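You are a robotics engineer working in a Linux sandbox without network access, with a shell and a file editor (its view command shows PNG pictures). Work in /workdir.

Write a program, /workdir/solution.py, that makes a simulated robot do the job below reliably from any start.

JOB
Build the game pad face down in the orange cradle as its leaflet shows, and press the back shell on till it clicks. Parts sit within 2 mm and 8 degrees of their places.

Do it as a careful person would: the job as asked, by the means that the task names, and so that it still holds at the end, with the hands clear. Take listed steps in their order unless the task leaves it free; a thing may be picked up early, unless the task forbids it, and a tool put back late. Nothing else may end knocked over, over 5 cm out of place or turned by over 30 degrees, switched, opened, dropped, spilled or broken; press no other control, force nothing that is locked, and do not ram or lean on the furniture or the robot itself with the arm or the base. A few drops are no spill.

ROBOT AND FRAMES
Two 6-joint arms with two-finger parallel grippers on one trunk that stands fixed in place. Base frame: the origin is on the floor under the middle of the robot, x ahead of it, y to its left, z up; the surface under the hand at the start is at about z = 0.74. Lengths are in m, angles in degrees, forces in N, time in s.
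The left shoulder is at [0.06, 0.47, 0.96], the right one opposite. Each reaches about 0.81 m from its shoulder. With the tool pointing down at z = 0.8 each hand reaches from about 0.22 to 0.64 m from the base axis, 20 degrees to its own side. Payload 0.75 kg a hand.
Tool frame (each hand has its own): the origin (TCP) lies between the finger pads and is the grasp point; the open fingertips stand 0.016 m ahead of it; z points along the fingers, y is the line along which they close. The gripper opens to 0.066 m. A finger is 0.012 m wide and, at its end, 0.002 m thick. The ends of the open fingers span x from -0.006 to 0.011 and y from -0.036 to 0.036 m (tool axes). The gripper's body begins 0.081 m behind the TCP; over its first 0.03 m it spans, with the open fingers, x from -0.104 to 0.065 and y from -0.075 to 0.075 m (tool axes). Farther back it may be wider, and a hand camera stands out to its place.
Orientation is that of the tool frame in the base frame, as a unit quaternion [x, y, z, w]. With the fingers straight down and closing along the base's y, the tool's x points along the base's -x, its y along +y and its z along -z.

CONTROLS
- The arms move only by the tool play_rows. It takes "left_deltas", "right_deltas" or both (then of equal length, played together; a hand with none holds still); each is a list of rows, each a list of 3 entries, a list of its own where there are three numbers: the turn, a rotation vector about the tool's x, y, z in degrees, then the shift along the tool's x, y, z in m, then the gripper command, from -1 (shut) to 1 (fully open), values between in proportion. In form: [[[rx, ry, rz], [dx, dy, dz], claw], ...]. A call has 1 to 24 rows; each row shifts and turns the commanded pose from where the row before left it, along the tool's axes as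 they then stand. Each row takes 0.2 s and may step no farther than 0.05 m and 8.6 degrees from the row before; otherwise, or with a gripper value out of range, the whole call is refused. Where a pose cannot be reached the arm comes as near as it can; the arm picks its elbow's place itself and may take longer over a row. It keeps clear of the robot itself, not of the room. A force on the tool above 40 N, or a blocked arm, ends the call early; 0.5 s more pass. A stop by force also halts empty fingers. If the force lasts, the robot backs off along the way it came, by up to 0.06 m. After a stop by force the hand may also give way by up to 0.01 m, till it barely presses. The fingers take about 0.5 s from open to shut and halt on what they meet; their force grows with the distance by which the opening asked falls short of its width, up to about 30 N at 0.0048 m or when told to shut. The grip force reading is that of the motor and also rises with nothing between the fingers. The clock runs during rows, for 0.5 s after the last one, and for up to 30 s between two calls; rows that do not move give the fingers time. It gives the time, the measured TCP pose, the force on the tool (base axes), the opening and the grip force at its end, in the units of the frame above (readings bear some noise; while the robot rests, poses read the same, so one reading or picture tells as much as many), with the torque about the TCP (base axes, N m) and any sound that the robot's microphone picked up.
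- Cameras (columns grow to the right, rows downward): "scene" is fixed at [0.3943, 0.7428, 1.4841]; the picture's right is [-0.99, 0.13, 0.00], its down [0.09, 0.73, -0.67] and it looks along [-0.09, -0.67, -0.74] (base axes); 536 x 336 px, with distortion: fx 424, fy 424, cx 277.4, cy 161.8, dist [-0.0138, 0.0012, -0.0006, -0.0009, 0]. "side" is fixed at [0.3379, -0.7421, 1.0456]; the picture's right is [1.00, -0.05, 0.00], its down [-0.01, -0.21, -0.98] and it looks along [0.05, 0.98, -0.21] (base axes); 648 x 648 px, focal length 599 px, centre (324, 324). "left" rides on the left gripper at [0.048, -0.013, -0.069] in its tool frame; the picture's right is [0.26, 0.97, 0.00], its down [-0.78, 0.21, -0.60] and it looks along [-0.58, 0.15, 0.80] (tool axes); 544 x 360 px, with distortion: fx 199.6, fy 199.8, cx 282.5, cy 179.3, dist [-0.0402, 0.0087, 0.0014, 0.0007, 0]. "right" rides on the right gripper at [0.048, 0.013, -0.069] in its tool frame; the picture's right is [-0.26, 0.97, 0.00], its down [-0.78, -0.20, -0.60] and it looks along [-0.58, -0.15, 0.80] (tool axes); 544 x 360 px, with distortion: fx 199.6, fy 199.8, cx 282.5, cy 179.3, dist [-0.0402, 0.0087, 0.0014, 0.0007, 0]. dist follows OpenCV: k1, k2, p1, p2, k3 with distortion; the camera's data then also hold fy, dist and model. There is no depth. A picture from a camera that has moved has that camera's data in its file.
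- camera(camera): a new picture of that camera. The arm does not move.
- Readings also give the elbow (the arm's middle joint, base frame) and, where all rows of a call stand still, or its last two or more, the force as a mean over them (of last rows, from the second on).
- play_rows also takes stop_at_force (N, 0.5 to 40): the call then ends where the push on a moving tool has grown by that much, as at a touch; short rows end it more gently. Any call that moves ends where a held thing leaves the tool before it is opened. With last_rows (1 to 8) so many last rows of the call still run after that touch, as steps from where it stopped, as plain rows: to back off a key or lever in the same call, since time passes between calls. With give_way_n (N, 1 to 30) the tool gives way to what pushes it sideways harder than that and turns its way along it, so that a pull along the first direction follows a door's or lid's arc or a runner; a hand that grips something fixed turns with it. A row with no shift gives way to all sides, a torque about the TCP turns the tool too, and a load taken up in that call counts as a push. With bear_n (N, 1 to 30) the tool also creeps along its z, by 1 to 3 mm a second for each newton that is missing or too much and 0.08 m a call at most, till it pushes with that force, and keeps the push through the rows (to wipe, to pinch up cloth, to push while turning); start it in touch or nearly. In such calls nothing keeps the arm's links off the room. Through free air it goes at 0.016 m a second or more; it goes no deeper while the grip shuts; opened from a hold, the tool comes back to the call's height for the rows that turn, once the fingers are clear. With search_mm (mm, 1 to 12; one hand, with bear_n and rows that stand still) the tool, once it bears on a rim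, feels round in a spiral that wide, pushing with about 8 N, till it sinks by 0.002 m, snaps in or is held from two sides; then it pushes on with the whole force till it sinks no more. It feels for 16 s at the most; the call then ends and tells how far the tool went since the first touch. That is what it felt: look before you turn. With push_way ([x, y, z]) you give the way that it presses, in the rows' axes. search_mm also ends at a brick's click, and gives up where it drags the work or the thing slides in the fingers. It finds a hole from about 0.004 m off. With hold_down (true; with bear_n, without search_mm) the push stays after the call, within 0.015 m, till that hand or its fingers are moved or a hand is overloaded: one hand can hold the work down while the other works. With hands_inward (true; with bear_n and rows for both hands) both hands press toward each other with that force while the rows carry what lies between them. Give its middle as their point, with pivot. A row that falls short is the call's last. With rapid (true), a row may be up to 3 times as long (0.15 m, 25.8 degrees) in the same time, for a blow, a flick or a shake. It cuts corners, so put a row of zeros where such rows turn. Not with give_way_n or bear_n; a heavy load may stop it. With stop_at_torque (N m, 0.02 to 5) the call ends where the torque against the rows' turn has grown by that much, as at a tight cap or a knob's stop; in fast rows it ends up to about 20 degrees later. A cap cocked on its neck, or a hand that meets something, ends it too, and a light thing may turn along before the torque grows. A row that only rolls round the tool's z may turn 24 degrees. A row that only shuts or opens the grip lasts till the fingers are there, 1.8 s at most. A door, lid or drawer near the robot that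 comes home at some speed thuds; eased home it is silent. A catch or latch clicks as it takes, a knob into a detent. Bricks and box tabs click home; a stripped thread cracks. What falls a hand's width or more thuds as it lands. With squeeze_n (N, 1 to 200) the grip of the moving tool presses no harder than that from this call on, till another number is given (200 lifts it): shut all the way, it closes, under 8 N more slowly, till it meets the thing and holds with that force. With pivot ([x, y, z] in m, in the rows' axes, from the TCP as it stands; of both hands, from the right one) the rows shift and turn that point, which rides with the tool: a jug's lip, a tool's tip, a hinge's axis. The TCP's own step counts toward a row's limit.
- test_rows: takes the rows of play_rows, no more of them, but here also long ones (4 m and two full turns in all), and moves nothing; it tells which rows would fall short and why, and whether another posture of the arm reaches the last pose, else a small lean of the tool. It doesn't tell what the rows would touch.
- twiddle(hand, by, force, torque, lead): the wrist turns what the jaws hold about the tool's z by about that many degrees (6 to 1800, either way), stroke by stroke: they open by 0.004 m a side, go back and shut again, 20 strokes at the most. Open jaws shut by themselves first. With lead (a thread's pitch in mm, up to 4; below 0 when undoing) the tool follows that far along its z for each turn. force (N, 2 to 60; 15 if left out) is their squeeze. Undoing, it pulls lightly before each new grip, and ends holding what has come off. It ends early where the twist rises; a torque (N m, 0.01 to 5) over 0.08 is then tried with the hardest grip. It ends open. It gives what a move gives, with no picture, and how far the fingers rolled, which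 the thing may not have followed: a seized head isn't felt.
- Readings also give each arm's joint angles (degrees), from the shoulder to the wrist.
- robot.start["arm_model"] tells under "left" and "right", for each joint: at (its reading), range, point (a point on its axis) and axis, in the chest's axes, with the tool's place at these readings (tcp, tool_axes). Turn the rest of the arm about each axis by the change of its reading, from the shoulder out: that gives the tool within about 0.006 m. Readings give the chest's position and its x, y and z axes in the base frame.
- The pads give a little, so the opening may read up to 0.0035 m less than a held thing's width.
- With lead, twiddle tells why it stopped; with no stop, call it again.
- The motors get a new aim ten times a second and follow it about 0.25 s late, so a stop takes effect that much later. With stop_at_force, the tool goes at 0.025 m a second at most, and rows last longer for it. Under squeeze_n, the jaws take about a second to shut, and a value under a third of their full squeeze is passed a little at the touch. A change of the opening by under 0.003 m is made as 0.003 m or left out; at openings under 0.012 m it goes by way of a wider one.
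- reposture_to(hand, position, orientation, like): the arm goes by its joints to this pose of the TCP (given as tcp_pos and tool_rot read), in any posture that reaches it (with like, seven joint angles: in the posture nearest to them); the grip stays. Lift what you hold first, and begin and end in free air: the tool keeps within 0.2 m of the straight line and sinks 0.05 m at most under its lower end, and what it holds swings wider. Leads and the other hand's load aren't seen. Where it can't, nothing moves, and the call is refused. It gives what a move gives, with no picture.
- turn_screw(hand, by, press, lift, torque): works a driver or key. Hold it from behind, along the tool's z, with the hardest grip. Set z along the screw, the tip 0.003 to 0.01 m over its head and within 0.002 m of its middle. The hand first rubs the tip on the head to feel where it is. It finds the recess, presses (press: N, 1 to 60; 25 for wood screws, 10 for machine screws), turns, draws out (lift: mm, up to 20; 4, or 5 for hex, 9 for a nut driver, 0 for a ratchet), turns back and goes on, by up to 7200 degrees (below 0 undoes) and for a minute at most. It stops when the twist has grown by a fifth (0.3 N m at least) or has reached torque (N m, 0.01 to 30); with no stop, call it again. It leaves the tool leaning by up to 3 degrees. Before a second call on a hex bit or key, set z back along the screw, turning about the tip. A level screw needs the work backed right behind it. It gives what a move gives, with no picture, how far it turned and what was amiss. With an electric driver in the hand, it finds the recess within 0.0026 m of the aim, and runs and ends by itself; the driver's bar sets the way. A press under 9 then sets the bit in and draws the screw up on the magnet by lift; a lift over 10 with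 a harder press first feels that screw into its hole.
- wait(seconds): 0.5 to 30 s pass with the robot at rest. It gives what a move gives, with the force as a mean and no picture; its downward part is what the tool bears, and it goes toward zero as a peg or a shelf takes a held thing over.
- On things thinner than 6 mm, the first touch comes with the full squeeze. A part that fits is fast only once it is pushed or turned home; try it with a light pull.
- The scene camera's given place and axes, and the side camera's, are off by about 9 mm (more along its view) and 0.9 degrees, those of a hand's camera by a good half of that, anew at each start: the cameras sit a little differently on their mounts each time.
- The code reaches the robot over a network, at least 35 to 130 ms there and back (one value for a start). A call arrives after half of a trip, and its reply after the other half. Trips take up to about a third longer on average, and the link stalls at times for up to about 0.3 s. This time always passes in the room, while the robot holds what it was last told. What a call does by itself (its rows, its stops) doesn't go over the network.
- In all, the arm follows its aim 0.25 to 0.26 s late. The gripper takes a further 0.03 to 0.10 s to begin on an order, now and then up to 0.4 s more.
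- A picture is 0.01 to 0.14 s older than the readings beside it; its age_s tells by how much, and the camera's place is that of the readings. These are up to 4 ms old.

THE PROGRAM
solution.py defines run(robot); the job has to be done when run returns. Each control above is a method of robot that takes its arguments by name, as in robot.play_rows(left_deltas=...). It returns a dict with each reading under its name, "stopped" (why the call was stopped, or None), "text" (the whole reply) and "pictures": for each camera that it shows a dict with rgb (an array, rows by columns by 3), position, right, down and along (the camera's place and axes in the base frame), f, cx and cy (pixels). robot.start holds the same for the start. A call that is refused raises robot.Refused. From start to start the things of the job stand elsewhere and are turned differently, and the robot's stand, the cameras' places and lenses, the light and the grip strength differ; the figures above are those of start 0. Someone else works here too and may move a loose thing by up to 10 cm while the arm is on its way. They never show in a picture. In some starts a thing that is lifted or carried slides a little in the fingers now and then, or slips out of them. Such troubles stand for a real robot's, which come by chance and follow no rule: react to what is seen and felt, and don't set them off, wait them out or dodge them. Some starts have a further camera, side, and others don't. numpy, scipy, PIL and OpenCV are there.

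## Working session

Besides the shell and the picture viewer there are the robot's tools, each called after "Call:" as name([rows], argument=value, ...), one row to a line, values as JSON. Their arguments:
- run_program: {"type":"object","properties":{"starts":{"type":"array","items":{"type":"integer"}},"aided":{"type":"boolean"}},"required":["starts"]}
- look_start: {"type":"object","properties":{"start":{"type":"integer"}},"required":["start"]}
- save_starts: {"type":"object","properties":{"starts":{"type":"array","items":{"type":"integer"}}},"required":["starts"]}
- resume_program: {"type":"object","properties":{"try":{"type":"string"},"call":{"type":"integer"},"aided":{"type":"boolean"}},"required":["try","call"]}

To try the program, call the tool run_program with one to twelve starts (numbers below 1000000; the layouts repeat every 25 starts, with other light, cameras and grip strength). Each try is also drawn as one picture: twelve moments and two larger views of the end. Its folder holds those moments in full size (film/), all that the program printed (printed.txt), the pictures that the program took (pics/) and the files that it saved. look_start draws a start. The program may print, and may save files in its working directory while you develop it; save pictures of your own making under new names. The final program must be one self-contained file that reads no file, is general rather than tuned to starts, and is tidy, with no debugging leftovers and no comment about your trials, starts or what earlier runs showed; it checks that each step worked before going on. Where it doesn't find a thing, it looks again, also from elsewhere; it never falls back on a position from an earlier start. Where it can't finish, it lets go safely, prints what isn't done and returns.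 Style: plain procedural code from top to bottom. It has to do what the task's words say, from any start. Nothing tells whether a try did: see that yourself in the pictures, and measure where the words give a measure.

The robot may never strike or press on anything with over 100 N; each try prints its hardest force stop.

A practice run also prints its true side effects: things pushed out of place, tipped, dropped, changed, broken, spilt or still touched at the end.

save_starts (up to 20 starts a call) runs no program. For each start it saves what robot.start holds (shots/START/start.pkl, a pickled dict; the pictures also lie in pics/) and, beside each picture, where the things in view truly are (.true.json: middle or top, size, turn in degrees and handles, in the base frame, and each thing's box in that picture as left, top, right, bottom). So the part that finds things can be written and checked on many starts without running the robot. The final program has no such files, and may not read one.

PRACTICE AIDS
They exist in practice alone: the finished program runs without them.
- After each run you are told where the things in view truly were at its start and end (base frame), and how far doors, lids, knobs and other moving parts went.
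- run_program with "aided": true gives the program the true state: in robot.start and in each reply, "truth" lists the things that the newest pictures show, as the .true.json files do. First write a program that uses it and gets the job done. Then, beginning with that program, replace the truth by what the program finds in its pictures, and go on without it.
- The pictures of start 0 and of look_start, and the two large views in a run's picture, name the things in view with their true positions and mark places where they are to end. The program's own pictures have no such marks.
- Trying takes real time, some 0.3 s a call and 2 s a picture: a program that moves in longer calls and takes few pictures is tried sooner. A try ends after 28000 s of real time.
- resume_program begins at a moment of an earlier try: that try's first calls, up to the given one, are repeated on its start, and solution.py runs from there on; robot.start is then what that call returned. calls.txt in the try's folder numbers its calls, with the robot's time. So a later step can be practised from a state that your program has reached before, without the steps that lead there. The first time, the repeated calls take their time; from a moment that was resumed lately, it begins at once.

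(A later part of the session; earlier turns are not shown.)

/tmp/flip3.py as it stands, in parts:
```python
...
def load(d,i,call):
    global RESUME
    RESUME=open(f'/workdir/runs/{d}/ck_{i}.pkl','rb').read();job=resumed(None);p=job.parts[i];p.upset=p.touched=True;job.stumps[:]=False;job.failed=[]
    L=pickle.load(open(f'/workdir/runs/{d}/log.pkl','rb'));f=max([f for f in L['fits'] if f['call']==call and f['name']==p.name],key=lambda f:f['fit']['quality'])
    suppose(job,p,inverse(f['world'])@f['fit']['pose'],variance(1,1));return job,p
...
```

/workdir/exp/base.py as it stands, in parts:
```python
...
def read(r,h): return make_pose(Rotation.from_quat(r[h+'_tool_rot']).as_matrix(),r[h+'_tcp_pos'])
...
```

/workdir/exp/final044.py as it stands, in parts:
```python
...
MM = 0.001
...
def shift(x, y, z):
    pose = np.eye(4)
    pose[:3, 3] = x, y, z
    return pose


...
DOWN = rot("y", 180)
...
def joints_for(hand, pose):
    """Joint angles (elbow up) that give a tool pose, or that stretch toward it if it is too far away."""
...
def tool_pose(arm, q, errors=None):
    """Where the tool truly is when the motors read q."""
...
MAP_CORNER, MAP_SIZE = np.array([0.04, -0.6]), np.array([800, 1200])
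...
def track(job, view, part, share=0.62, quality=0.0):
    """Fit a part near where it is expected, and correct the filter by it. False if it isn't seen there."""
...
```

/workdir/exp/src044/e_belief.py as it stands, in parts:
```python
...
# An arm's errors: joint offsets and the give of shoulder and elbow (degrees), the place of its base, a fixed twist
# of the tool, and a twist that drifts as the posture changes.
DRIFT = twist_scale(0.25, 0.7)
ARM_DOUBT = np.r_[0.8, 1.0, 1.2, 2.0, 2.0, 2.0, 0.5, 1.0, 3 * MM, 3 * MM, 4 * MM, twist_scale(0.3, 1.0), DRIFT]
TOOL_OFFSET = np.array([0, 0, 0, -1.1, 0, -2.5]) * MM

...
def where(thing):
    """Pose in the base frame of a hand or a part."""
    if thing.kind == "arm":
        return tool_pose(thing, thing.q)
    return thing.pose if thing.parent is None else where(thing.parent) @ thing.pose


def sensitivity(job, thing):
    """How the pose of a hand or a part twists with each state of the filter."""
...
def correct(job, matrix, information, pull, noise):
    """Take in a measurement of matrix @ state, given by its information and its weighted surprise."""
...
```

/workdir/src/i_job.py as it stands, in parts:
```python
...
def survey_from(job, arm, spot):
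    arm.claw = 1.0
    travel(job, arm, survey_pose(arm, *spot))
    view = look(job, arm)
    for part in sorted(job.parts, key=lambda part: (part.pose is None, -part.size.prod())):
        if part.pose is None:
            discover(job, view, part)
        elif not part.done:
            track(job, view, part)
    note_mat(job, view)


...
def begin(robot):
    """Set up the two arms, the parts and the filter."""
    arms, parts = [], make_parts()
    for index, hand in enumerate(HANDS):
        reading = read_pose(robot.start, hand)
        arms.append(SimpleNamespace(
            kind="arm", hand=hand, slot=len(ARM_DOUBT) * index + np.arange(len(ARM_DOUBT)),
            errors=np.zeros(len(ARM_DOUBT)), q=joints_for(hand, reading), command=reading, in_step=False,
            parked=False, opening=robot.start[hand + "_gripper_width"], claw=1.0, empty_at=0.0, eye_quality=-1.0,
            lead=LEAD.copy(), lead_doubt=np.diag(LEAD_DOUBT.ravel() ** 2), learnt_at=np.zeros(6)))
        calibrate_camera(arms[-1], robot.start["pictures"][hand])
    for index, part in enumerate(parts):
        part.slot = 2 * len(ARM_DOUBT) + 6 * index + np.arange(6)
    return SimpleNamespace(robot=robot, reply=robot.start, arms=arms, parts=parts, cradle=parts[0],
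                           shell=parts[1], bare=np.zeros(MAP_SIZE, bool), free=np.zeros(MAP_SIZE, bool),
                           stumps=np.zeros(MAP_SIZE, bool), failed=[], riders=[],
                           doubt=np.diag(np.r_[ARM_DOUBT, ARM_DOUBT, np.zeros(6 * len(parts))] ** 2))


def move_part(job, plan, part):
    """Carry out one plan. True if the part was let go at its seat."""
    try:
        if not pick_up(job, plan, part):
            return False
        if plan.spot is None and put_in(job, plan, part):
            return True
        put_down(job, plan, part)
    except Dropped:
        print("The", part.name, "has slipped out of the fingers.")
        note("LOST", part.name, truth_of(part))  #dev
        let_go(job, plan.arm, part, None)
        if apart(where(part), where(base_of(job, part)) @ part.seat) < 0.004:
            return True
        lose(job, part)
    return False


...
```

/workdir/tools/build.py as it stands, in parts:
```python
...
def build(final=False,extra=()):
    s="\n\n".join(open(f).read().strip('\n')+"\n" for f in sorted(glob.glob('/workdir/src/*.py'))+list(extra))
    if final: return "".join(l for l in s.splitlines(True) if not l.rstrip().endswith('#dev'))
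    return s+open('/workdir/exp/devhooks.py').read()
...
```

```bash
cd /workdir && cat src/g_moving.py; cat exp/survey_test.py exp/survey_stat.py exp/survey_data.py
```

```text
# ---------------------------------------------------------------- what the hands must keep clear of

STAND_FRONT, STAND_TOP = 0.175, 0.835


@cache
def hand_points(opening):
    """Points on the fingers and on the gripper's body, with its camera and room to draw back, in the tool's frame."""
    outline = ((52, -62), (66, -73), (68, -95), (68, -120), (64, -145), (40, -175), (0, -200),
               (-110, -170), (-110, -130), (-110, -88), (-70, -84))
    points = [[(x, y, -73) for x in (-35, 0, 35) for y in np.linspace(-78, 78, 7)],
              [(x, y, z) for x, z in outline for y in (-25, 0, 25)]]
    for side in (1, -1):
        rings = [at_height(*level) for level in finger_levels(opening, side)]
        rings += [rings[-1] + share * (rings[-2] - rings[-1]) for share in (0.1, 0.2, 0.35, 0.5, 0.75)]
        points += rings + [(ring + np.roll(ring, 1, axis=0))[::2] / 2 for ring in rings]
    return np.vstack(points) * MM


def cells(points):
    return tuple(np.clip(np.rint((points[:, :2] - MAP_CORNER) / MM), 0, MAP_SIZE - 1).astype(int).T)


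def height_map(job, without=None):
    """How high the robot's stand and the known parts reach over each square millimetre."""
    heights = np.full(MAP_SIZE, TABLE_Z, np.float32)
    heights[:int((STAND_FRONT - MAP_CORNER[0]) / MM)] = STAND_TOP
    lens = SimpleNamespace(focal=10 / MM, centre=np.array([110, 110]))
    for part in job.parts:
        if part.pose is not None and part is not without:
            row, column = np.clip(np.ravel(cells(where(part)[None, :3, 3])), 110, MAP_SIZE - 110)
            above = shift(*(MAP_CORNER + (row * MM, column * MM)), TABLE_Z + 10) @ rot("z", -90) @ DOWN
            near = render(lens, [(TARGET, part.mesh, inverse(above) @ where(part))], np.zeros(2), (220, 220)).near
            window = heights[row - 110:row + 110, column - 110:column + 110]
            np.maximum(window, TABLE_Z + 10 - 1 / np.maximum(near, 0.1), out=window)
    return heights


def widened(heights, millimetres):
    return cv2.dilate(heights, np.ones((2 * millimetres + 1,) * 2, np.uint8))


def clearance(heights, points):
    return float(np.min(points[:, 2] - heights[cells(points)]))


# ---------------------------------------------------------------- moving the arms

# A joint stays put until its command leads it by sag + friction. Per joint (degrees): a constant, the sag per
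# load, the friction, and the friction per load. These are refined with every move. GIVE: how soft each one is.
LEAD = np.array([[0, 0, 0.22, 0], [0, -1.2, 0.2, 0.5], [0, -1.2, 0.15, 0.4],
                 [0, -8, 0.17, 0], [0, -8, 0.2, 0], [0, 0, 0.27, 0]], float)
LEAD_DOUBT = np.array([[0.05, 0, 0.1, 0], [0.2, 0.3, 0.1, 0.2], [0.2, 0.4, 0.1, 0.2],
                       [0.2, 6, 0.1, 2], [0.2, 6, 0.1, 2], [0.1, 0, 0.1, 0]])
GIVE = np.array([1, 1, 1, 5, 5, 5])
COMMAND_SCATTER = twist_scale(0.17, 0.5)
PARK = {"left": shift(0.3, 0.42, 1.0) @ DOWN, "right": shift(0.3, -0.42, 1.0) @ DOWN}


class Dropped(Exception):
    """The held part has slipped out of the fingers."""


def read_pose(reply, hand):
    return make_pose(Rotation.from_quat(reply[hand + "_tool_rot"]).as_matrix(), reply[hand + "_tcp_pos"])


def take_readings(job, reply):
    job.reply = reply
    for arm in job.arms:
        arm_moved(job, arm, joints_for(arm.hand, read_pose(reply, arm.hand)))
        arm.opening = reply[arm.hand + "_gripper_width"]


def row_between(start, end, claw):
    step = to_twist(inverse(start) @ end)
    return [np.degrees(step[:3]).round(2).tolist(), step[3:].round(4).tolist(), claw]


def play(job, arm, poses, **options):
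    """Take the arm's command through these poses. False if the robot cut the move short."""
    rows = []
    for pose in poses:
        while True:
            step = to_twist(inverse(arm.command) @ pose)
            pieces = np.ceil(max(np.degrees(norm(step[:3])) / 8.5, norm(step[3:]) / 0.049, 1))
            rows.append(row_between(np.eye(4), from_twist(step / pieces), arm.claw))
            arm.command = arm.command @ from_twist(np.r_[np.radians(rows[-1][0]), rows[-1][1]])
            if pieces == 1:
                break
    for first in range(0, len(rows), 24):
        take_readings(job, job.robot.play_rows(**{arm.hand + "_deltas": rows[first:first + 24]}, **options))
        cut_short = job.reply["stopped"] or "out of reach" in job.reply["text"]
        if cut_short:
            note("STOP", job.reply["stopped"])  #dev
            arm.command, arm.in_step = forward(arm.hand, arm.q + friction(arm, arm.q)[0]), False
            break
    if load_of(job, arm) and (arm.opening < arm.empty_at or "left the tool" in job.reply["text"]):
        raise Dropped
    return not cut_short


def friction(arm, q):
    """For each joint the lead of the command at which it hangs slack, and the further lead at which it moves."""
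    loads = gravity_loads(q)
    return arm.lead[:, 0] + arm.lead[:, 1] * loads, np.maximum(arm.lead[:, 2] + arm.lead[:, 3] * np.abs(loads), 0.05)


def joint_slopes(arm, q):
    return slopes_of(lambda angles: forward(arm.hand, angles), q)


def learn_friction(arm, ways):
    """Refine the arm's leads from where it has come to rest, its joints having last turned these ways (-1 to 1)."""
    loads = gravity_loads(arm.q)
    terms = (np.eye(6)[..., None] * np.c_[np.ones(6), loads, ways, ways * np.abs(loads)]).reshape(6, -1)
    scatter = np.linalg.inv(joint_slopes(arm, arm.q)) * COMMAND_SCATTER
    noise = scatter @ scatter.T + np.diag((0.04 + friction(arm, arm.q)[1] * (1.08 - np.abs(ways))) ** 2)
    arm.lead_doubt[::4, ::4] += np.eye(6) * (0.01 + 0.01 * min(norm(arm.q - arm.learnt_at), 10)) ** 2
    shared = arm.lead_doubt @ terms.T
    gain = shared @ np.linalg.inv(terms @ shared + noise)
    miss = joints_for(arm.hand, arm.command) - arm.q - terms @ arm.lead.ravel()
    note_lead(arm, ways, miss)  #dev
    arm.lead += (gain @ miss).reshape(6, 4) / max(1, np.abs(miss).max())
    arm.lead_doubt -= gain @ shared.T
    arm.learnt_at = arm.q


def get_in_step(job, arm):
    """In free air, give the arm an absolute command, so that the program knows what it is aiming at."""
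    pose = forward(arm.hand, arm.q + friction(arm, arm.q)[0])
    try:
        take_readings(job, job.robot.reposture_to(hand=arm.hand, position=pose[:3, 3].tolist(),
                                                  orientation=Rotation.from_matrix(pose[:3, :3]).as_quat().tolist()))
    except job.robot.Refused:
        return
    arm.command, arm.in_step = pose, True


def claw_for(opening):
    return float(np.clip(opening / 0.033 - 1, -1, 1))


def set_jaws(job, arm, opening, squeeze=200):
    arm.claw = claw_for(opening)
    play(job, arm, [arm.command], squeeze_n=squeeze)


def route(job, arm, goal, margin):
    """Tool poses, a row apart, that lead to the goal with this margin over everything on the way."""
    load, start = load_of(job, arm), where(arm)
    heights, points = widened(height_map(job, load), 12), hand_points(arm.opening)
    if load:
        points = np.vstack([points, apply(load.pose, np.vstack([load.mesh.start, load.mesh.middle]))])
    angles = np.linspace(joints_for(arm.hand, start), joints_for(arm.hand, goal), 41)
    wrists = np.linspace(apply(start, (0, 0, -HAND_LENGTH)), apply(goal, (0, 0, -HAND_LENGTH)), 41)
    poses = [make_pose(forward(arm.hand, q)[:3, :3], wrist) @ shift(0, 0, HAND_LENGTH)
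             for q, wrist in zip(angles, wrists)]
    places = np.array([pose[:2, 3] for pose in poses])
    needed = np.array([max(0, margin - clearance(heights, apply(pose, points))) for pose in poses])
    lifts = np.max(needed - 0.5 * np.linalg.norm(places - places[:, None], axis=2), axis=1)
    poses = ([shift(0, 0, lift) @ start for lift in np.arange(0, lifts[0], 0.002)]
             + [shift(0, 0, lift) @ pose for lift, pose in zip(lifts, poses)]
             + [shift(0, 0, lift) @ goal for lift in np.arange(0, lifts[-1], 0.002)[::-1]])
    effort = np.cumsum([0] + [max(angle_between(a, b) / 7.5, norm(a[:3, 3] - b[:3, 3]) / 0.035, 1e-6)
                              for a, b in zip(poses, poses[1:])])
    pace = np.cumsum([0.25, 0.6] + [1] * int(np.ceil(max(effort[-1] - 1.7, 0))) + [0.6, 0.25])
    stops = np.minimum(np.interp(pace / pace[-1] * effort[-1], effort, np.arange(len(poses))), len(poses) - 1.000001)
    return [poses[int(stop)] @ from_twist(stop % 1 * to_twist(inverse(poses[int(stop)]) @ poses[int(stop) + 1]))
            for stop in stops]


def travel(job, arm, goal):
    """Move through free air to a tool pose, after parking the other arm. False if it doesn't get there."""
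    for other in job.arms:
        if other is not arm and not other.parked and goal is not PARK[arm.hand]:
            travel(job, other, PARK[other.hand])
    for margin in (0.02, 0.045):
        if not arm.in_step:
            low = clearance(height_map(job, load_of(job, arm)), apply(where(arm), hand_points(arm.opening)))
            if low < 0.04:
                play(job, arm, [shift(0, 0, lift) @ arm.command for lift in (0.01, 0.025, 0.04)])
            get_in_step(job, arm)
        path = np.array([arm.q] + [motor_angles(arm, pose) for pose in route(job, arm, goal, margin)])
        commands = []
        for q, step in zip(path[1:], np.diff(path, axis=0)):
            slack, band = friction(arm, q)
            commands.append(forward(arm.hand, q + slack + band * np.tanh(step / 0.05)))
        arrived = play(job, arm, commands + commands[-1:])
        arm.parked = arrived and goal is PARK[arm.hand]
        if arrived:
            learn_friction(arm, np.tanh((path[-1] - path[-2]) / 0.3))
            return True
    return False


def make_gauge(frame, degrees, millimetres):
    """Matrix that gives a twist of the tool a length over 1 where this frame in it strays by more than these."""
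    return adjoint(inverse(frame)) / twist_scale(degrees, millimetres)[:, None]


def nudge(job, arm, goal, touching=False):
    """One short, straight move. Gives how far (mm) the fingertips have stayed above the goal."""
    wanted = motor_angles(arm, goal)
    slopes, (slack, band), step = joint_slopes(arm, wanted), friction(arm, wanted), wanted - arm.q
    length = max(norm(slopes[3:] @ step) / 0.012, np.degrees(norm(slopes[:3] @ step)) / 4)
    shares = np.sin(np.linspace(0, np.pi / 2, int(1.5 * length) + 2)) if length > 0.25 else [1]
    ways = np.tanh(1.5 * step / np.linalg.norm(np.linalg.inv(slopes) * COMMAND_SCATTER, axis=1))
    play(job, arm, [forward(arm.hand, wanted + slack + ways * band + (share - 1) * step) for share in shares])
    short = (apply(where(arm), FINGERTIP) - apply(goal, FINGERTIP))[2] / MM
    if arm.in_step and not touching and short < 2:
        learn_friction(arm, ways)
    note("  nudge", step, "miss", (apply(where(arm), FINGERTIP) - apply(goal, FINGERTIP)) * 1e3)  #dev
    return short


def settle(job, arm, goal, gauge, tries):
    """Nudge the tool until it is at the goal, as near as the gauge asks. False if something holds it up."""
    held_up = 0
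    for done in range(tries):
        if norm(gauge @ to_twist(inverse(goal) @ where(arm))) < 1 + 0.5 * done / tries:
            break
        held_up = held_up + 1 if nudge(job, arm, goal) > 2.5 else 0
        if held_up == 2 or not arm.in_step:
            return False
    return True


def pressing(arm):
    """The lead of the joints' commands, per metre of depth, with which the soft arm pushes straight down."""
    fall = -where(arm)[2, :3] @ joint_slopes(arm, arm.q)[3:]
    return GIVE * fall / (GIVE * fall @ fall)


def rub(job, arm, goal):
    """Slide toward a tool pose while pressing down lightly and swinging from side to side."""
    press, (slack, band) = 2.5 * MM * pressing(arm), friction(arm, arm.q)
    path = np.linspace(arm.q, motor_angles(arm, goal), 9)
    path[1::2, 0] += np.degrees(1.7 * MM / norm(goal[:2, 3] - SHOULDER[arm.hand][:2])) * np.array([1, -1, 1, -1])
    ways, commands = np.sign(press), []
    for q, step in zip(path[1:], np.diff(path, axis=0)):
        ways = np.clip(ways + step / 0.01, -1, 1)
        commands.append(forward(arm.hand, q + slack + press + band * ways))
    play(job, arm, commands)
# usage: survey_test.py program.py out.pkl half  -> replays the first survey of recorded starts
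import glob,pickle,sys,os,json
exec(open(sys.argv[1]).read())
OUT={};LOG=[];NOW={}
def calibrate_camera(arm,picture): arm.eye,arm.eye_quality,arm.gains=NOW['eyes'][arm.hand]
def travel(job,arm,goal):
    h,q,NOW['pic']=NOW['pics'].pop(0);assert h==arm.hand;arm_moved(job,arm,q);return True
_take_in=take_in
def take_in(job,view,part,fit):
    pose,matrix=relative(job,view.arm,part);s=to_twist(inverse(view.arm.eye@pose)@fit.pose)
    LOG.append((6-len(NOW['pics']),sys._getframe(1).f_code.co_name,part.name,fit.share,fit.quality,fit.count,s));_take_in(job,view,part,fit)
starts=sorted(int(os.path.basename(f)[:-4]) for f in glob.glob('exp/surveys/*.pkl'))
for n in (starts[int(sys.argv[3])::2] if len(sys.argv)==4 and int(sys.argv[3])<2 else map(int,sys.argv[3:])):
    NOW.update(pickle.load(open(f'exp/surveys/{n}.pkl','rb')));LOG=[]
    robot=SimpleNamespace(start={**NOW['start'],'pictures':dict(left=0,right=0)},camera=lambda camera:{'pictures':{camera:NOW['pic']}})
    job=begin(robot)
    for arm,spot in product(job.arms[::-1],FIRST_ROUND): survey_from(job,arm,spot)
    OUT[n]=dict(errors={a.hand:a.errors for a in job.arms},parts={p.name:None if p.pose is None else middle_of(p) for p in job.parts},log=LOG)
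    pickle.dump(OUT,open(sys.argv[2],'wb'))
import glob,pickle,sys,json
exec(open('exp/final044.py').read())
np.set_printoptions(precision=1,suppress=True,linewidth=170)
FINAL={int(k):dict(v) for k,v in pickle.load(open('exp/arm_errors.pkl','rb')).items()}
for tag in sys.argv[1:]:
    R={}
    for f in glob.glob(f'/tmp/sv_{tag}_*.pkl'): R.update(pickle.load(open(f,'rb')))
    A,Z,P,miss,left=[],[],[],0,[]
    for n,r in sorted(R.items()):
        for h,e in r['errors'].items():
            q=joints_for(h,shift(0.42,0.1*(1 if h=='left' else -1),0.77)@DOWN);a=SimpleNamespace(hand=h);T=tool_pose(a,q,e)
            Z.append((abs((T-tool_pose(a,q,0*e))[2,3]*1e3+1.5),n,h))
            if n in FINAL: F=tool_pose(a,q,FINAL[n][h]);A.append((norm((T-F)[:2,3])*1e3,abs((T-F)[2,3])*1e3,angle_between(T,F),n,h))
        things=[t for f in glob.glob(f'shots/{n%25}/pics/*.true.json') for t in json.load(open(f))['things']]
        for name,m in r['parts'].items():
            k={'circuit board':'pad circuit board'}.get(name,'menu key' if 'menu key' in name else 'pad button' if name.endswith('button') else name)
            if m is None: miss+=1
            elif any(t['name']==k for t in things): P.append((min(norm(m-t['centre']) for t in things if t['name']==k)*1e3,n,name))
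        left.append((sum(l[0]>3 for l in r['log']),n))
    pc=lambda v:np.percentile(v,(50,90,99,100),axis=0).T
    print('==',tag,len(R),'unfound',miss,'fewest left fits',sorted(left)[:4],'mean',np.mean([l[0] for l in left]).round(1))
    print(' z off',pc([z[0] for z in Z]),[(round(z[0]),)+z[1:] for z in sorted(Z)[-3:]])
    print(' vs final xy/z/deg',pc([a[:3] for a in A]).tolist().__class__(map(lambda v:np.round(v,1).tolist(),pc([a[:3] for a in A]))),[(round(a[2],1),)+a[3:] for a in sorted(A,key=lambda a:a[2])[-3:]])
    print(' parts',pc([p[0] for p in P]),[(round(p[0]),)+p[1:] for p in sorted(P)[-4:]])
# collects the start pictures and first survey pictures of earlier runs -> exp/surveys/N.pkl (with calibrated eyes)
import glob,pickle,sys,os,json
sys.path.insert(0,'tools')
import build
exec(build.build(True))
os.makedirs('exp/surveys',exist_ok=True)
S=[pickle.load(open(f'shots/{n}/start.pkl','rb')) for n in range(30)]
MOUNT={h:from_twist(np.mean([to_twist(inverse(read_pose(s,h))@camera_pose(s['pictures'][h])) for s in S],axis=0)) for h in HANDS}
def from_pics(d):
    def pic(f):
        p=json.load(open(f[:-4]+'.json'));p['rgb']=cv2.imread(f)[...,::-1].copy();return p
    fs=[f for f in sorted(glob.glob(d+'/pics/*t.png')) if '/000_' not in f][:6]
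    return {h:pic(f'{d}/pics/000_{h}.png') for h in HANDS},[(f[:-4].split('_')[-1],pic(f)) for f in fs]
def from_log(d):
    L=pickle.load(open(d+'/log.pkl','rb'))
    dec=lambda p:{**p,'rgb':p['rgb'] if np.ndim(p['rgb'])==3 else cv2.imdecode(p['rgb'],1)}
    assert L['start']['time_s']<1
    return {h:dec(L['start']['pictures'][h]) for h in HANDS},[(c[1]['camera'],dec(c[2]['pictures'][c[1]['camera']])) for c in L['calls'][:17] if c[0]=='camera'][:6]
starts=sorted({int(d.split('start')[1]) for d in glob.glob('runs/*_start*')})
for n in starts[int(sys.argv[1])::2]:
    if os.path.exists(f'exp/surveys/{n}.pkl'): continue
    for d in sorted(glob.glob(f'runs/*_start{n}'))[::-1]:
        got=None
        for how in (from_pics,from_log):
            try:
                first,pics=how(d)
                if [h for h,p in pics]==['right']*3+['left']*3 and min(p['position'][2] for h,p in pics)>1: got=1;break
            except Exception as e: pass
        if not got: continue
        start={'pictures':first}
        for h in HANDS:
            T=camera_pose(first[h])@inverse(MOUNT[h])
            start.update({h+'_tcp_pos':T[:3,3],h+'_tool_rot':Rotation.from_matrix(T[:3,:3]).as_quat(),h+'_gripper_width':0.066})
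        job=begin(SimpleNamespace(start=start));start.pop('pictures')
        pickle.dump(dict(start=start,eyes={a.hand:(a.eye,a.eye_quality,a.gains) for a in job.arms},
                         pics=[(h,joints_for(h,camera_pose(p)@inverse(MOUNT[h])),p) for h,p in pics]),open(f'exp/surveys/{n}.pkl','wb'))
        break
```

```bash
cd /workdir && export OMP_NUM_THREADS=1 OPENBLAS_NUM_THREADS=1 && python - <<'E'
import pickle,glob,numpy as np
np.set_printoptions(precision=1,suppress=True,linewidth=170)
R={}
for f in glob.glob('/tmp/sv_old_*.pkl'): R.update(pickle.load(open(f,'rb')))
print(len(R))
U=np.r_[[57.3]*3,[1e3]*3]
for l in R[622]['log']: print(l[0],l[1],l[2],round(l[3],2),round(l[4],2),l[5],l[6]*U)
sh=np.array([l[3] for r in R.values() for l in r['log'] if l[1]=='track'])
print(len(sh),np.histogram(sh,[0,.5,.55,.6,.65,.7,.75,.8,.85,.9,1.01])[0])
E
ls runs | grep 622; grep -n "track\|recognise" runs/047_start622/notes.txt | sed -n 1,5p
```

```text
154
1 recognise cradle 0.96 0.7 522 [ 1.4 -2.7 -5.4 -0.6  6.9  2.1]
1 recognise front shell 0.94 0.55 367 [-0.   0.1  7.8 -3.6 -4.3  0.6]
1 recognise back shell 0.93 0.62 225 [ 0.1  0.1  7.  -1.3  6.4  3.2]
1 recognise circuit board 0.71 0.43 258 [12.6 -0.5  0.2  0.2 -0.7 -0.9]
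1 recognise direction contact pad 0.93 0.72 192 [-0.3 -0.2 -6.9  2.7 -1.4 -4.3]
1 recognise button contact pad 0.93 0.65 183 [ 0.5 -3.8  7.5 -1.   0.3  1. ]
1 recognise menu contact pad 0.98 0.82 131 [17.4  1.4 -0.3  0.4  0.9 -1.3]
1 recognise white button 0.92 0.77 23 [ 0.  -0.1 -3.4 -0.1  1.4  0.3]
2 track cradle 0.99 0.74 329 [ 0.2 -0.2  0.1  2.1 -2.4 -0.8]
2 track front shell 0.78 0.56 876 [-0.   0.8  0.3 -0.7  0.1 -1.3]
2 track circuit board 0.9 0.21 155 [ 1.4 -0.1 -0.1  0.4  1.2 -0.7]
2 track direction contact pad 0.95 0.73 226 [ 0.2  0.4 -0.6  3.4 -2.  -6.4]
2 track button contact pad 0.91 0.6 200 [-0.8 -0.3 -0.1 -1.2  0.4  1.9]
2 track menu contact pad 1.0 0.94 52 [ 1.8 -2.8  2.4 -0.3 -1.5 -0.8]
2 track white button 0.85 0.79 23 [ 0.  -0.2 -0.4 -0.8 -0.4  0.1]
2 recognise orange button 1.0 0.66 28 [ 0.   0.   8.8  0.8 -0.2  0.2]
2 recognise first menu key 1.0 0.71 41 [-0.  -0.1 -8.8 -0.5 -0.9  0.7]
3 track cradle 0.97 0.64 639 [ 0.2 -0.2  0.   2.2  0.2 -1.5]
3 track front shell 0.99 0.7 915 [-0.2  0.1  0.1  0.3 -0.1  0.8]
3 track white button 1.0 0.9 30 [ 0.1 -0.3 -6.1 -0.2 -0.3 -0.4]
3 track orange button 0.97 0.7 34 [ 0.1  0.1 -0.7 -0.6 -0.7  0.9]
3 track first menu key 1.0 0.73 57 [ 0.  -0.5 -8.1 -2.2 -0.9  2.3]
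3 recognise direction key 0.99 0.81 74 [-0.2  0.1  0.8 -0.5  0.2  1.6]
3 recognise purple button 1.0 0.73 37 [-0.  -0.  -9.4 -0.3  0.8 -0.1]
3 recognise second menu key 1.0 0.68 47 [-0.1  0.  -2.6  0.6  1.   0.5]
4 track front shell 0.82 0.5 526 [ -0.6  -3.5   2.1  20.3 -11.3  19. ]
4 track back shell 1.0 0.79 165 [-0.3 -0.   0.4  2.2  1.1  6.5]
4 track circuit board 0.92 0.38 154 [-2.4 -0.9  0.5 -1.2  2.1  2.5]
4 track direction key 0.85 0.73 44 [0.1 0.5 3.6 2.2 0.5 0.2]
4 track direction contact pad 0.86 0.62 183 [ 2.   0.3 -0.5  1.8 -0.6 -3.7]
4 track button contact pad 0.82 0.52 188 [ 2.3  3.  -0.   2.3  0.  -3.9]
4 track menu contact pad 0.97 0.76 143 [ 4.  -0.7 -0.2 -0.4 -1.8 -3.5]
4 track first menu key 1.0 0.68 28 [-0.2  0.  -7.2 -0.3 -0.2 -0.7]
4 track second menu key 1.0 0.69 25 [ 0.   0.2 -2.7  0.4  0.4 -0.1]
5 track cradle 1.0 0.64 302 [-0.2  0.1  0.   2.6  1.1 -3.4]
5 track front shell 0.98 0.73 1174 [ 0.5 -0.1 -0.  -1.  -0.9 -0. ]
5 track direction contact pad 0.81 0.6 246 [-0.2  0.3 -0.1  0.2  0.3 -1.5]
5 track button contact pad 0.87 0.63 210 [-0.5 -0.2  0.2  1.  -0.4  2. ]
5 track first menu key 1.0 0.73 32 [-0.1  0.1 -3.7 -0.2 -0.1 -0.9]
5 track second menu key 1.0 0.69 28 [-0.   0.2 -1.6  0.4  0.3  0.2]
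6 track cradle 0.98 0.67 754 [ 0.3  0.3 -0.1 -0.7  0.2 -1.7]
6 track front shell 0.99 0.79 885 [ 0.  -0.1  0.1 -0.  -0.1 -0.1]
6 track direction key 0.84 0.56 61 [-0.3  0.1  0.1  0.9 -0.7  2.8]
6 track white button 0.92 0.7 45 [ 0.3 -0.2  7.5 -0.8 -0.2  0.7]
6 track first menu key 1.0 0.75 37 [-0.1  0.  -3.9 -0.2  0.2 -0.5]
6 track second menu key 1.0 0.72 32 [ 0.   0.  -0.4  0.3 -0.1 -0.1]
5823 [   0    0    0   14   36   79  105  239  480 4870]
046_start622
047_start622
4:[5]   recognise cradle s0.96 q0.69 n523 t0.00 d0.38 [ 1.47 -2.59  1.57 -0.68  0.78  2.27]
5:[5]   recognise cradle s0.96 q0.70 n519 t0.00 d0.38 [ 1.37 -2.7  -5.42 -0.66  7.01  2.36]
6:[5]   recognise cradle s0.97 q0.70 n521 t0.00 d0.38 [ 1.69 -2.46  8.55 -1.84  4.7   2.4 ]
7:[5]   recognise cradle s0.96 q0.70 n519 t0.00 d0.38 [ 1.37 -2.7  -5.42 -0.66  7.01  2.36]
8:[5]   recognise front shell s0.54 q0.27 n255 t0.03 d0.36 [ 0.03  0.05  0.73 -0.29  0.97  0.43]
```

```bash
cd /workdir && export OMP_NUM_THREADS=1 OPENBLAS_NUM_THREADS=1 && python - <<'E'
import pickle
exec(open('exp/final044.py').read())
np.set_printoptions(precision=1,suppress=True,linewidth=170)
FINAL={int(k):dict(v) for k,v in pickle.load(open('exp/arm_errors.pkl','rb')).items()}
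for p in ((0.34,0.17,1.05),(0.4,0.2,1.0),(0.42,0.1,0.77),(0.3,0.3,0.77),(0.55,0.2,0.77),(0.3,0.0,0.77)):
    D=[]
    for n,v in FINAL.items():
        for h,e in v.items():
            q=joints_for(h,shift(p[0],p[1]*(1 if h=='left' else -1),p[2])@DOWN);a=SimpleNamespace(hand=h)
            D.append((tool_pose(a,q,e)-tool_pose(a,q,0*e))[:3,3]*1e3)
    D=np.array(D);print(p,D.mean(0),D.std(0),np.abs(D-D.mean(0)).max(0))
E
```

```text
(0.34, 0.17, 1.05) [ 0.1 -1.3 -1.2] [4.2 4.6 1.4] [13.5 13.5  4.9]
(0.4, 0.2, 1.0) [-0.1 -1.3 -1.3] [3.9 4.6 1.4] [13.3 13.   4.4]
(0.42, 0.1, 0.77) [-0.5 -1.3 -1.5] [3.5 5.  1.4] [12.3 12.3  5.3]
(0.3, 0.3, 0.77) [-0.5 -1.3 -1.5] [3.7 4.1 1.1] [11.9 11.2  3.5]
(0.55, 0.2, 0.77) [-0.6 -1.4 -1.5] [3.6 4.9 1.6] [11.3 12.   6.3]
(0.3, 0.0, 0.77) [-0.3 -1.2 -1.5] [3.8 5.1 1.4] [14.  12.3  5.5]
```

```bash
cd /workdir && export OMP_NUM_THREADS=1 OPENBLAS_NUM_THREADS=1 && python - <<'E'
import re
p='src/e_belief.py';s=open(p).read()
s=s.replace('''# of the tool, and a twist that drifts as the posture changes.
''','''# of the tool, and a twist that drifts as the posture changes. Together they move the TCP by only a few millimetres.
''')
s=s.replace('''TOOL_OFFSET = np''','''TCP_DOUBT = np.array([6, 8, 3]) * MM
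TOOL_OFFSET = np''')
open(p,'w').write(s)
p='src/i_job.py';s=open(p).read()
old=s[s.index("    return SimpleNamespace(robot=robot"):s.index("def move_part")]
new='''    job = SimpleNamespace(robot=robot, reply=robot.start, arms=arms, parts=parts, cradle=parts[0],
                          shell=parts[1], bare=np.zeros(MAP_SIZE, bool), free=np.zeros(MAP_SIZE, bool),
                          stumps=np.zeros(MAP_SIZE, bool), failed=[], riders=[],
                          doubt=np.diag(np.r_[ARM_DOUBT, ARM_DOUBT, np.zeros(6 * len(parts))] ** 2))
    for arm in arms:
        correct(job, where(arm)[:3, :3] @ sensitivity(job, arm)[3:], np.diag(TCP_DOUBT ** -2), np.zeros(3), 0)
    return job


'''
s=s.replace(old,new)
s=s.replace('''        elif not part.done:
            track(job, view, part)
    note_mat''','''        elif not part.done:
            track(job, view, part, 0.85)
    note_mat''')
open(p,'w').write(s)
E
python - <<'E'
import sys
sys.path.insert(0,'tools')
import build
open('/tmp/new48.py','w').write(build.build(True))
E
head -30 tools/build.py; diff /tmp/new48.py exp/final044.py
(timeout 570 python exp/survey_test.py /tmp/new48.py /tmp/sv_new_0.pkl 0 & timeout 570 python exp/survey_test.py /tmp/new48.py /tmp/sv_new_1.pkl 1; wait)
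```

```text
import glob,sys,re
def build(final=False,extra=()):
    s="\n\n".join(open(f).read().strip('\n')+"\n" for f in sorted(glob.glob('/workdir/src/*.py'))+list(extra))
    if final: return "".join(l for l in s.splitlines(True) if not l.rstrip().endswith('#dev'))
    return s+open('/workdir/exp/devhooks.py').read()
if __name__=='__main__':
    s=build('final' in sys.argv,[a for a in sys.argv[1:] if a.endswith('.py')])
    for a in sys.argv[1:]:
        if a.endswith('.pkl'):
            import zlib,base64,pickle,os
            b=open(a,'rb').read();s+=f"import zlib,base64\nRESUME=zlib.decompress(base64.b64decode({base64.b64encode(zlib.compress(b))}))\n"
            t=pickle.loads(b)['reply']['time_s'];L=[l.split() for l in open(os.path.dirname(a)+'/calls.txt') if l[0].isdigit()]
            i=min(range(len(L)),key=lambda i:abs(float(L[i][1])-t)+10*(L[i][3]=='camera'))
            while i+1<len(L) and L[i+1][3]=='camera': i+=1
            print('resume at call',L[i])
    compile(s,'solution.py','exec')
    open('/workdir/solution.py','w').write(s);print(s.count('\n'),'lines')
621c621
< # of the tool, and a twist that drifts as the posture changes. Together they move the TCP by only a few millimetres.
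---
> # of the tool, and a twist that drifts as the posture changes.
624d623
< TCP_DOUBT = np.array([6, 8, 3]) * MM
1590c1589
<             track(job, view, part, 0.85)
---
>             track(job, view, part)
1992,1998c1991,1994
<     job = SimpleNamespace(robot=robot, reply=robot.start, arms=arms, parts=parts, cradle=parts[0],
<                           shell=parts[1], bare=np.zeros(MAP_SIZE, bool), free=np.zeros(MAP_SIZE, bool),
<                           stumps=np.zeros(MAP_SIZE, bool), failed=[], riders=[],
<                           doubt=np.diag(np.r_[ARM_DOUBT, ARM_DOUBT, np.zeros(6 * len(parts))] ** 2))
<     for arm in arms:
<         correct(job, where(arm)[:3, :3] @ sensitivity(job, arm)[3:], np.diag(TCP_DOUBT ** -2), np.zeros(3), 0)
<     return job
---
>     return SimpleNamespace(robot=robot, reply=robot.start, arms=arms, parts=parts, cradle=parts[0],
>                            shell=parts[1], bare=np.zeros(MAP_SIZE, bool), free=np.zeros(MAP_SIZE, bool),
>                            stumps=np.zeros(MAP_SIZE, bool), failed=[], riders=[],
>                            doubt=np.diag(np.r_[ARM_DOUBT, ARM_DOUBT, np.zeros(6 * len(parts))] ** 2))
```

```bash
cd /workdir && export OMP_NUM_THREADS=1 OPENBLAS_NUM_THREADS=1 && python exp/survey_stat.py old new
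```

```text
== old 154 unfound 32 fewest left fits [(9, 7), (10, 607), (11, 507), (14, 432)] mean 26.4
 z off [1.2 2.9 4.3 5. ] [(4, 215, 'right'), (4, 317, 'left'), (5, 400, 'right')]
 vs final xy/z/deg [[2.4, 5.1, 8.9, 10.3], [0.7, 1.5, 2.8, 3.0], [0.3, 0.6, 0.8, 0.8]] [(0.8, 201, 'right'), (0.8, 116, 'right'), (0.8, 300, 'left')]
 parts [  4.3   8.9  17.7 414.2] [(390, 507, 'second menu key'), (391, 7, 'second menu key'), (394, 207, 'second menu key'), (414, 122, 'first menu key')]
== new 154 unfound 31 fewest left fits [(9, 7), (10, 607), (12, 432), (13, 507)] mean 25.4
 z off [1.1 2.5 4.2 5. ] [(4, 618, 'left'), (5, 514, 'left'), (5, 114, 'left')]
 vs final xy/z/deg [[2.7, 6.1, 9.5, 10.0], [0.6, 1.6, 2.6, 2.7], [0.3, 0.6, 0.9, 1.0]] [(0.9, 103, 'left'), (0.9, 310, 'left'), (1.0, 10, 'left')]
 parts [  3.7   7.7  12.2 411.6] [(273, 7, 'white button'), (299, 403, 'second menu key'), (391, 7, 'second menu key'), (412, 122, 'first menu key')]
```

```bash
cd /workdir && python tools/build.py final && awk 'length>120' solution.py | wc -l && cp solution.py exp/final048.py && rm -rf exp/src048 && cp -r src exp/src048
```

```text
2102 lines
0
```

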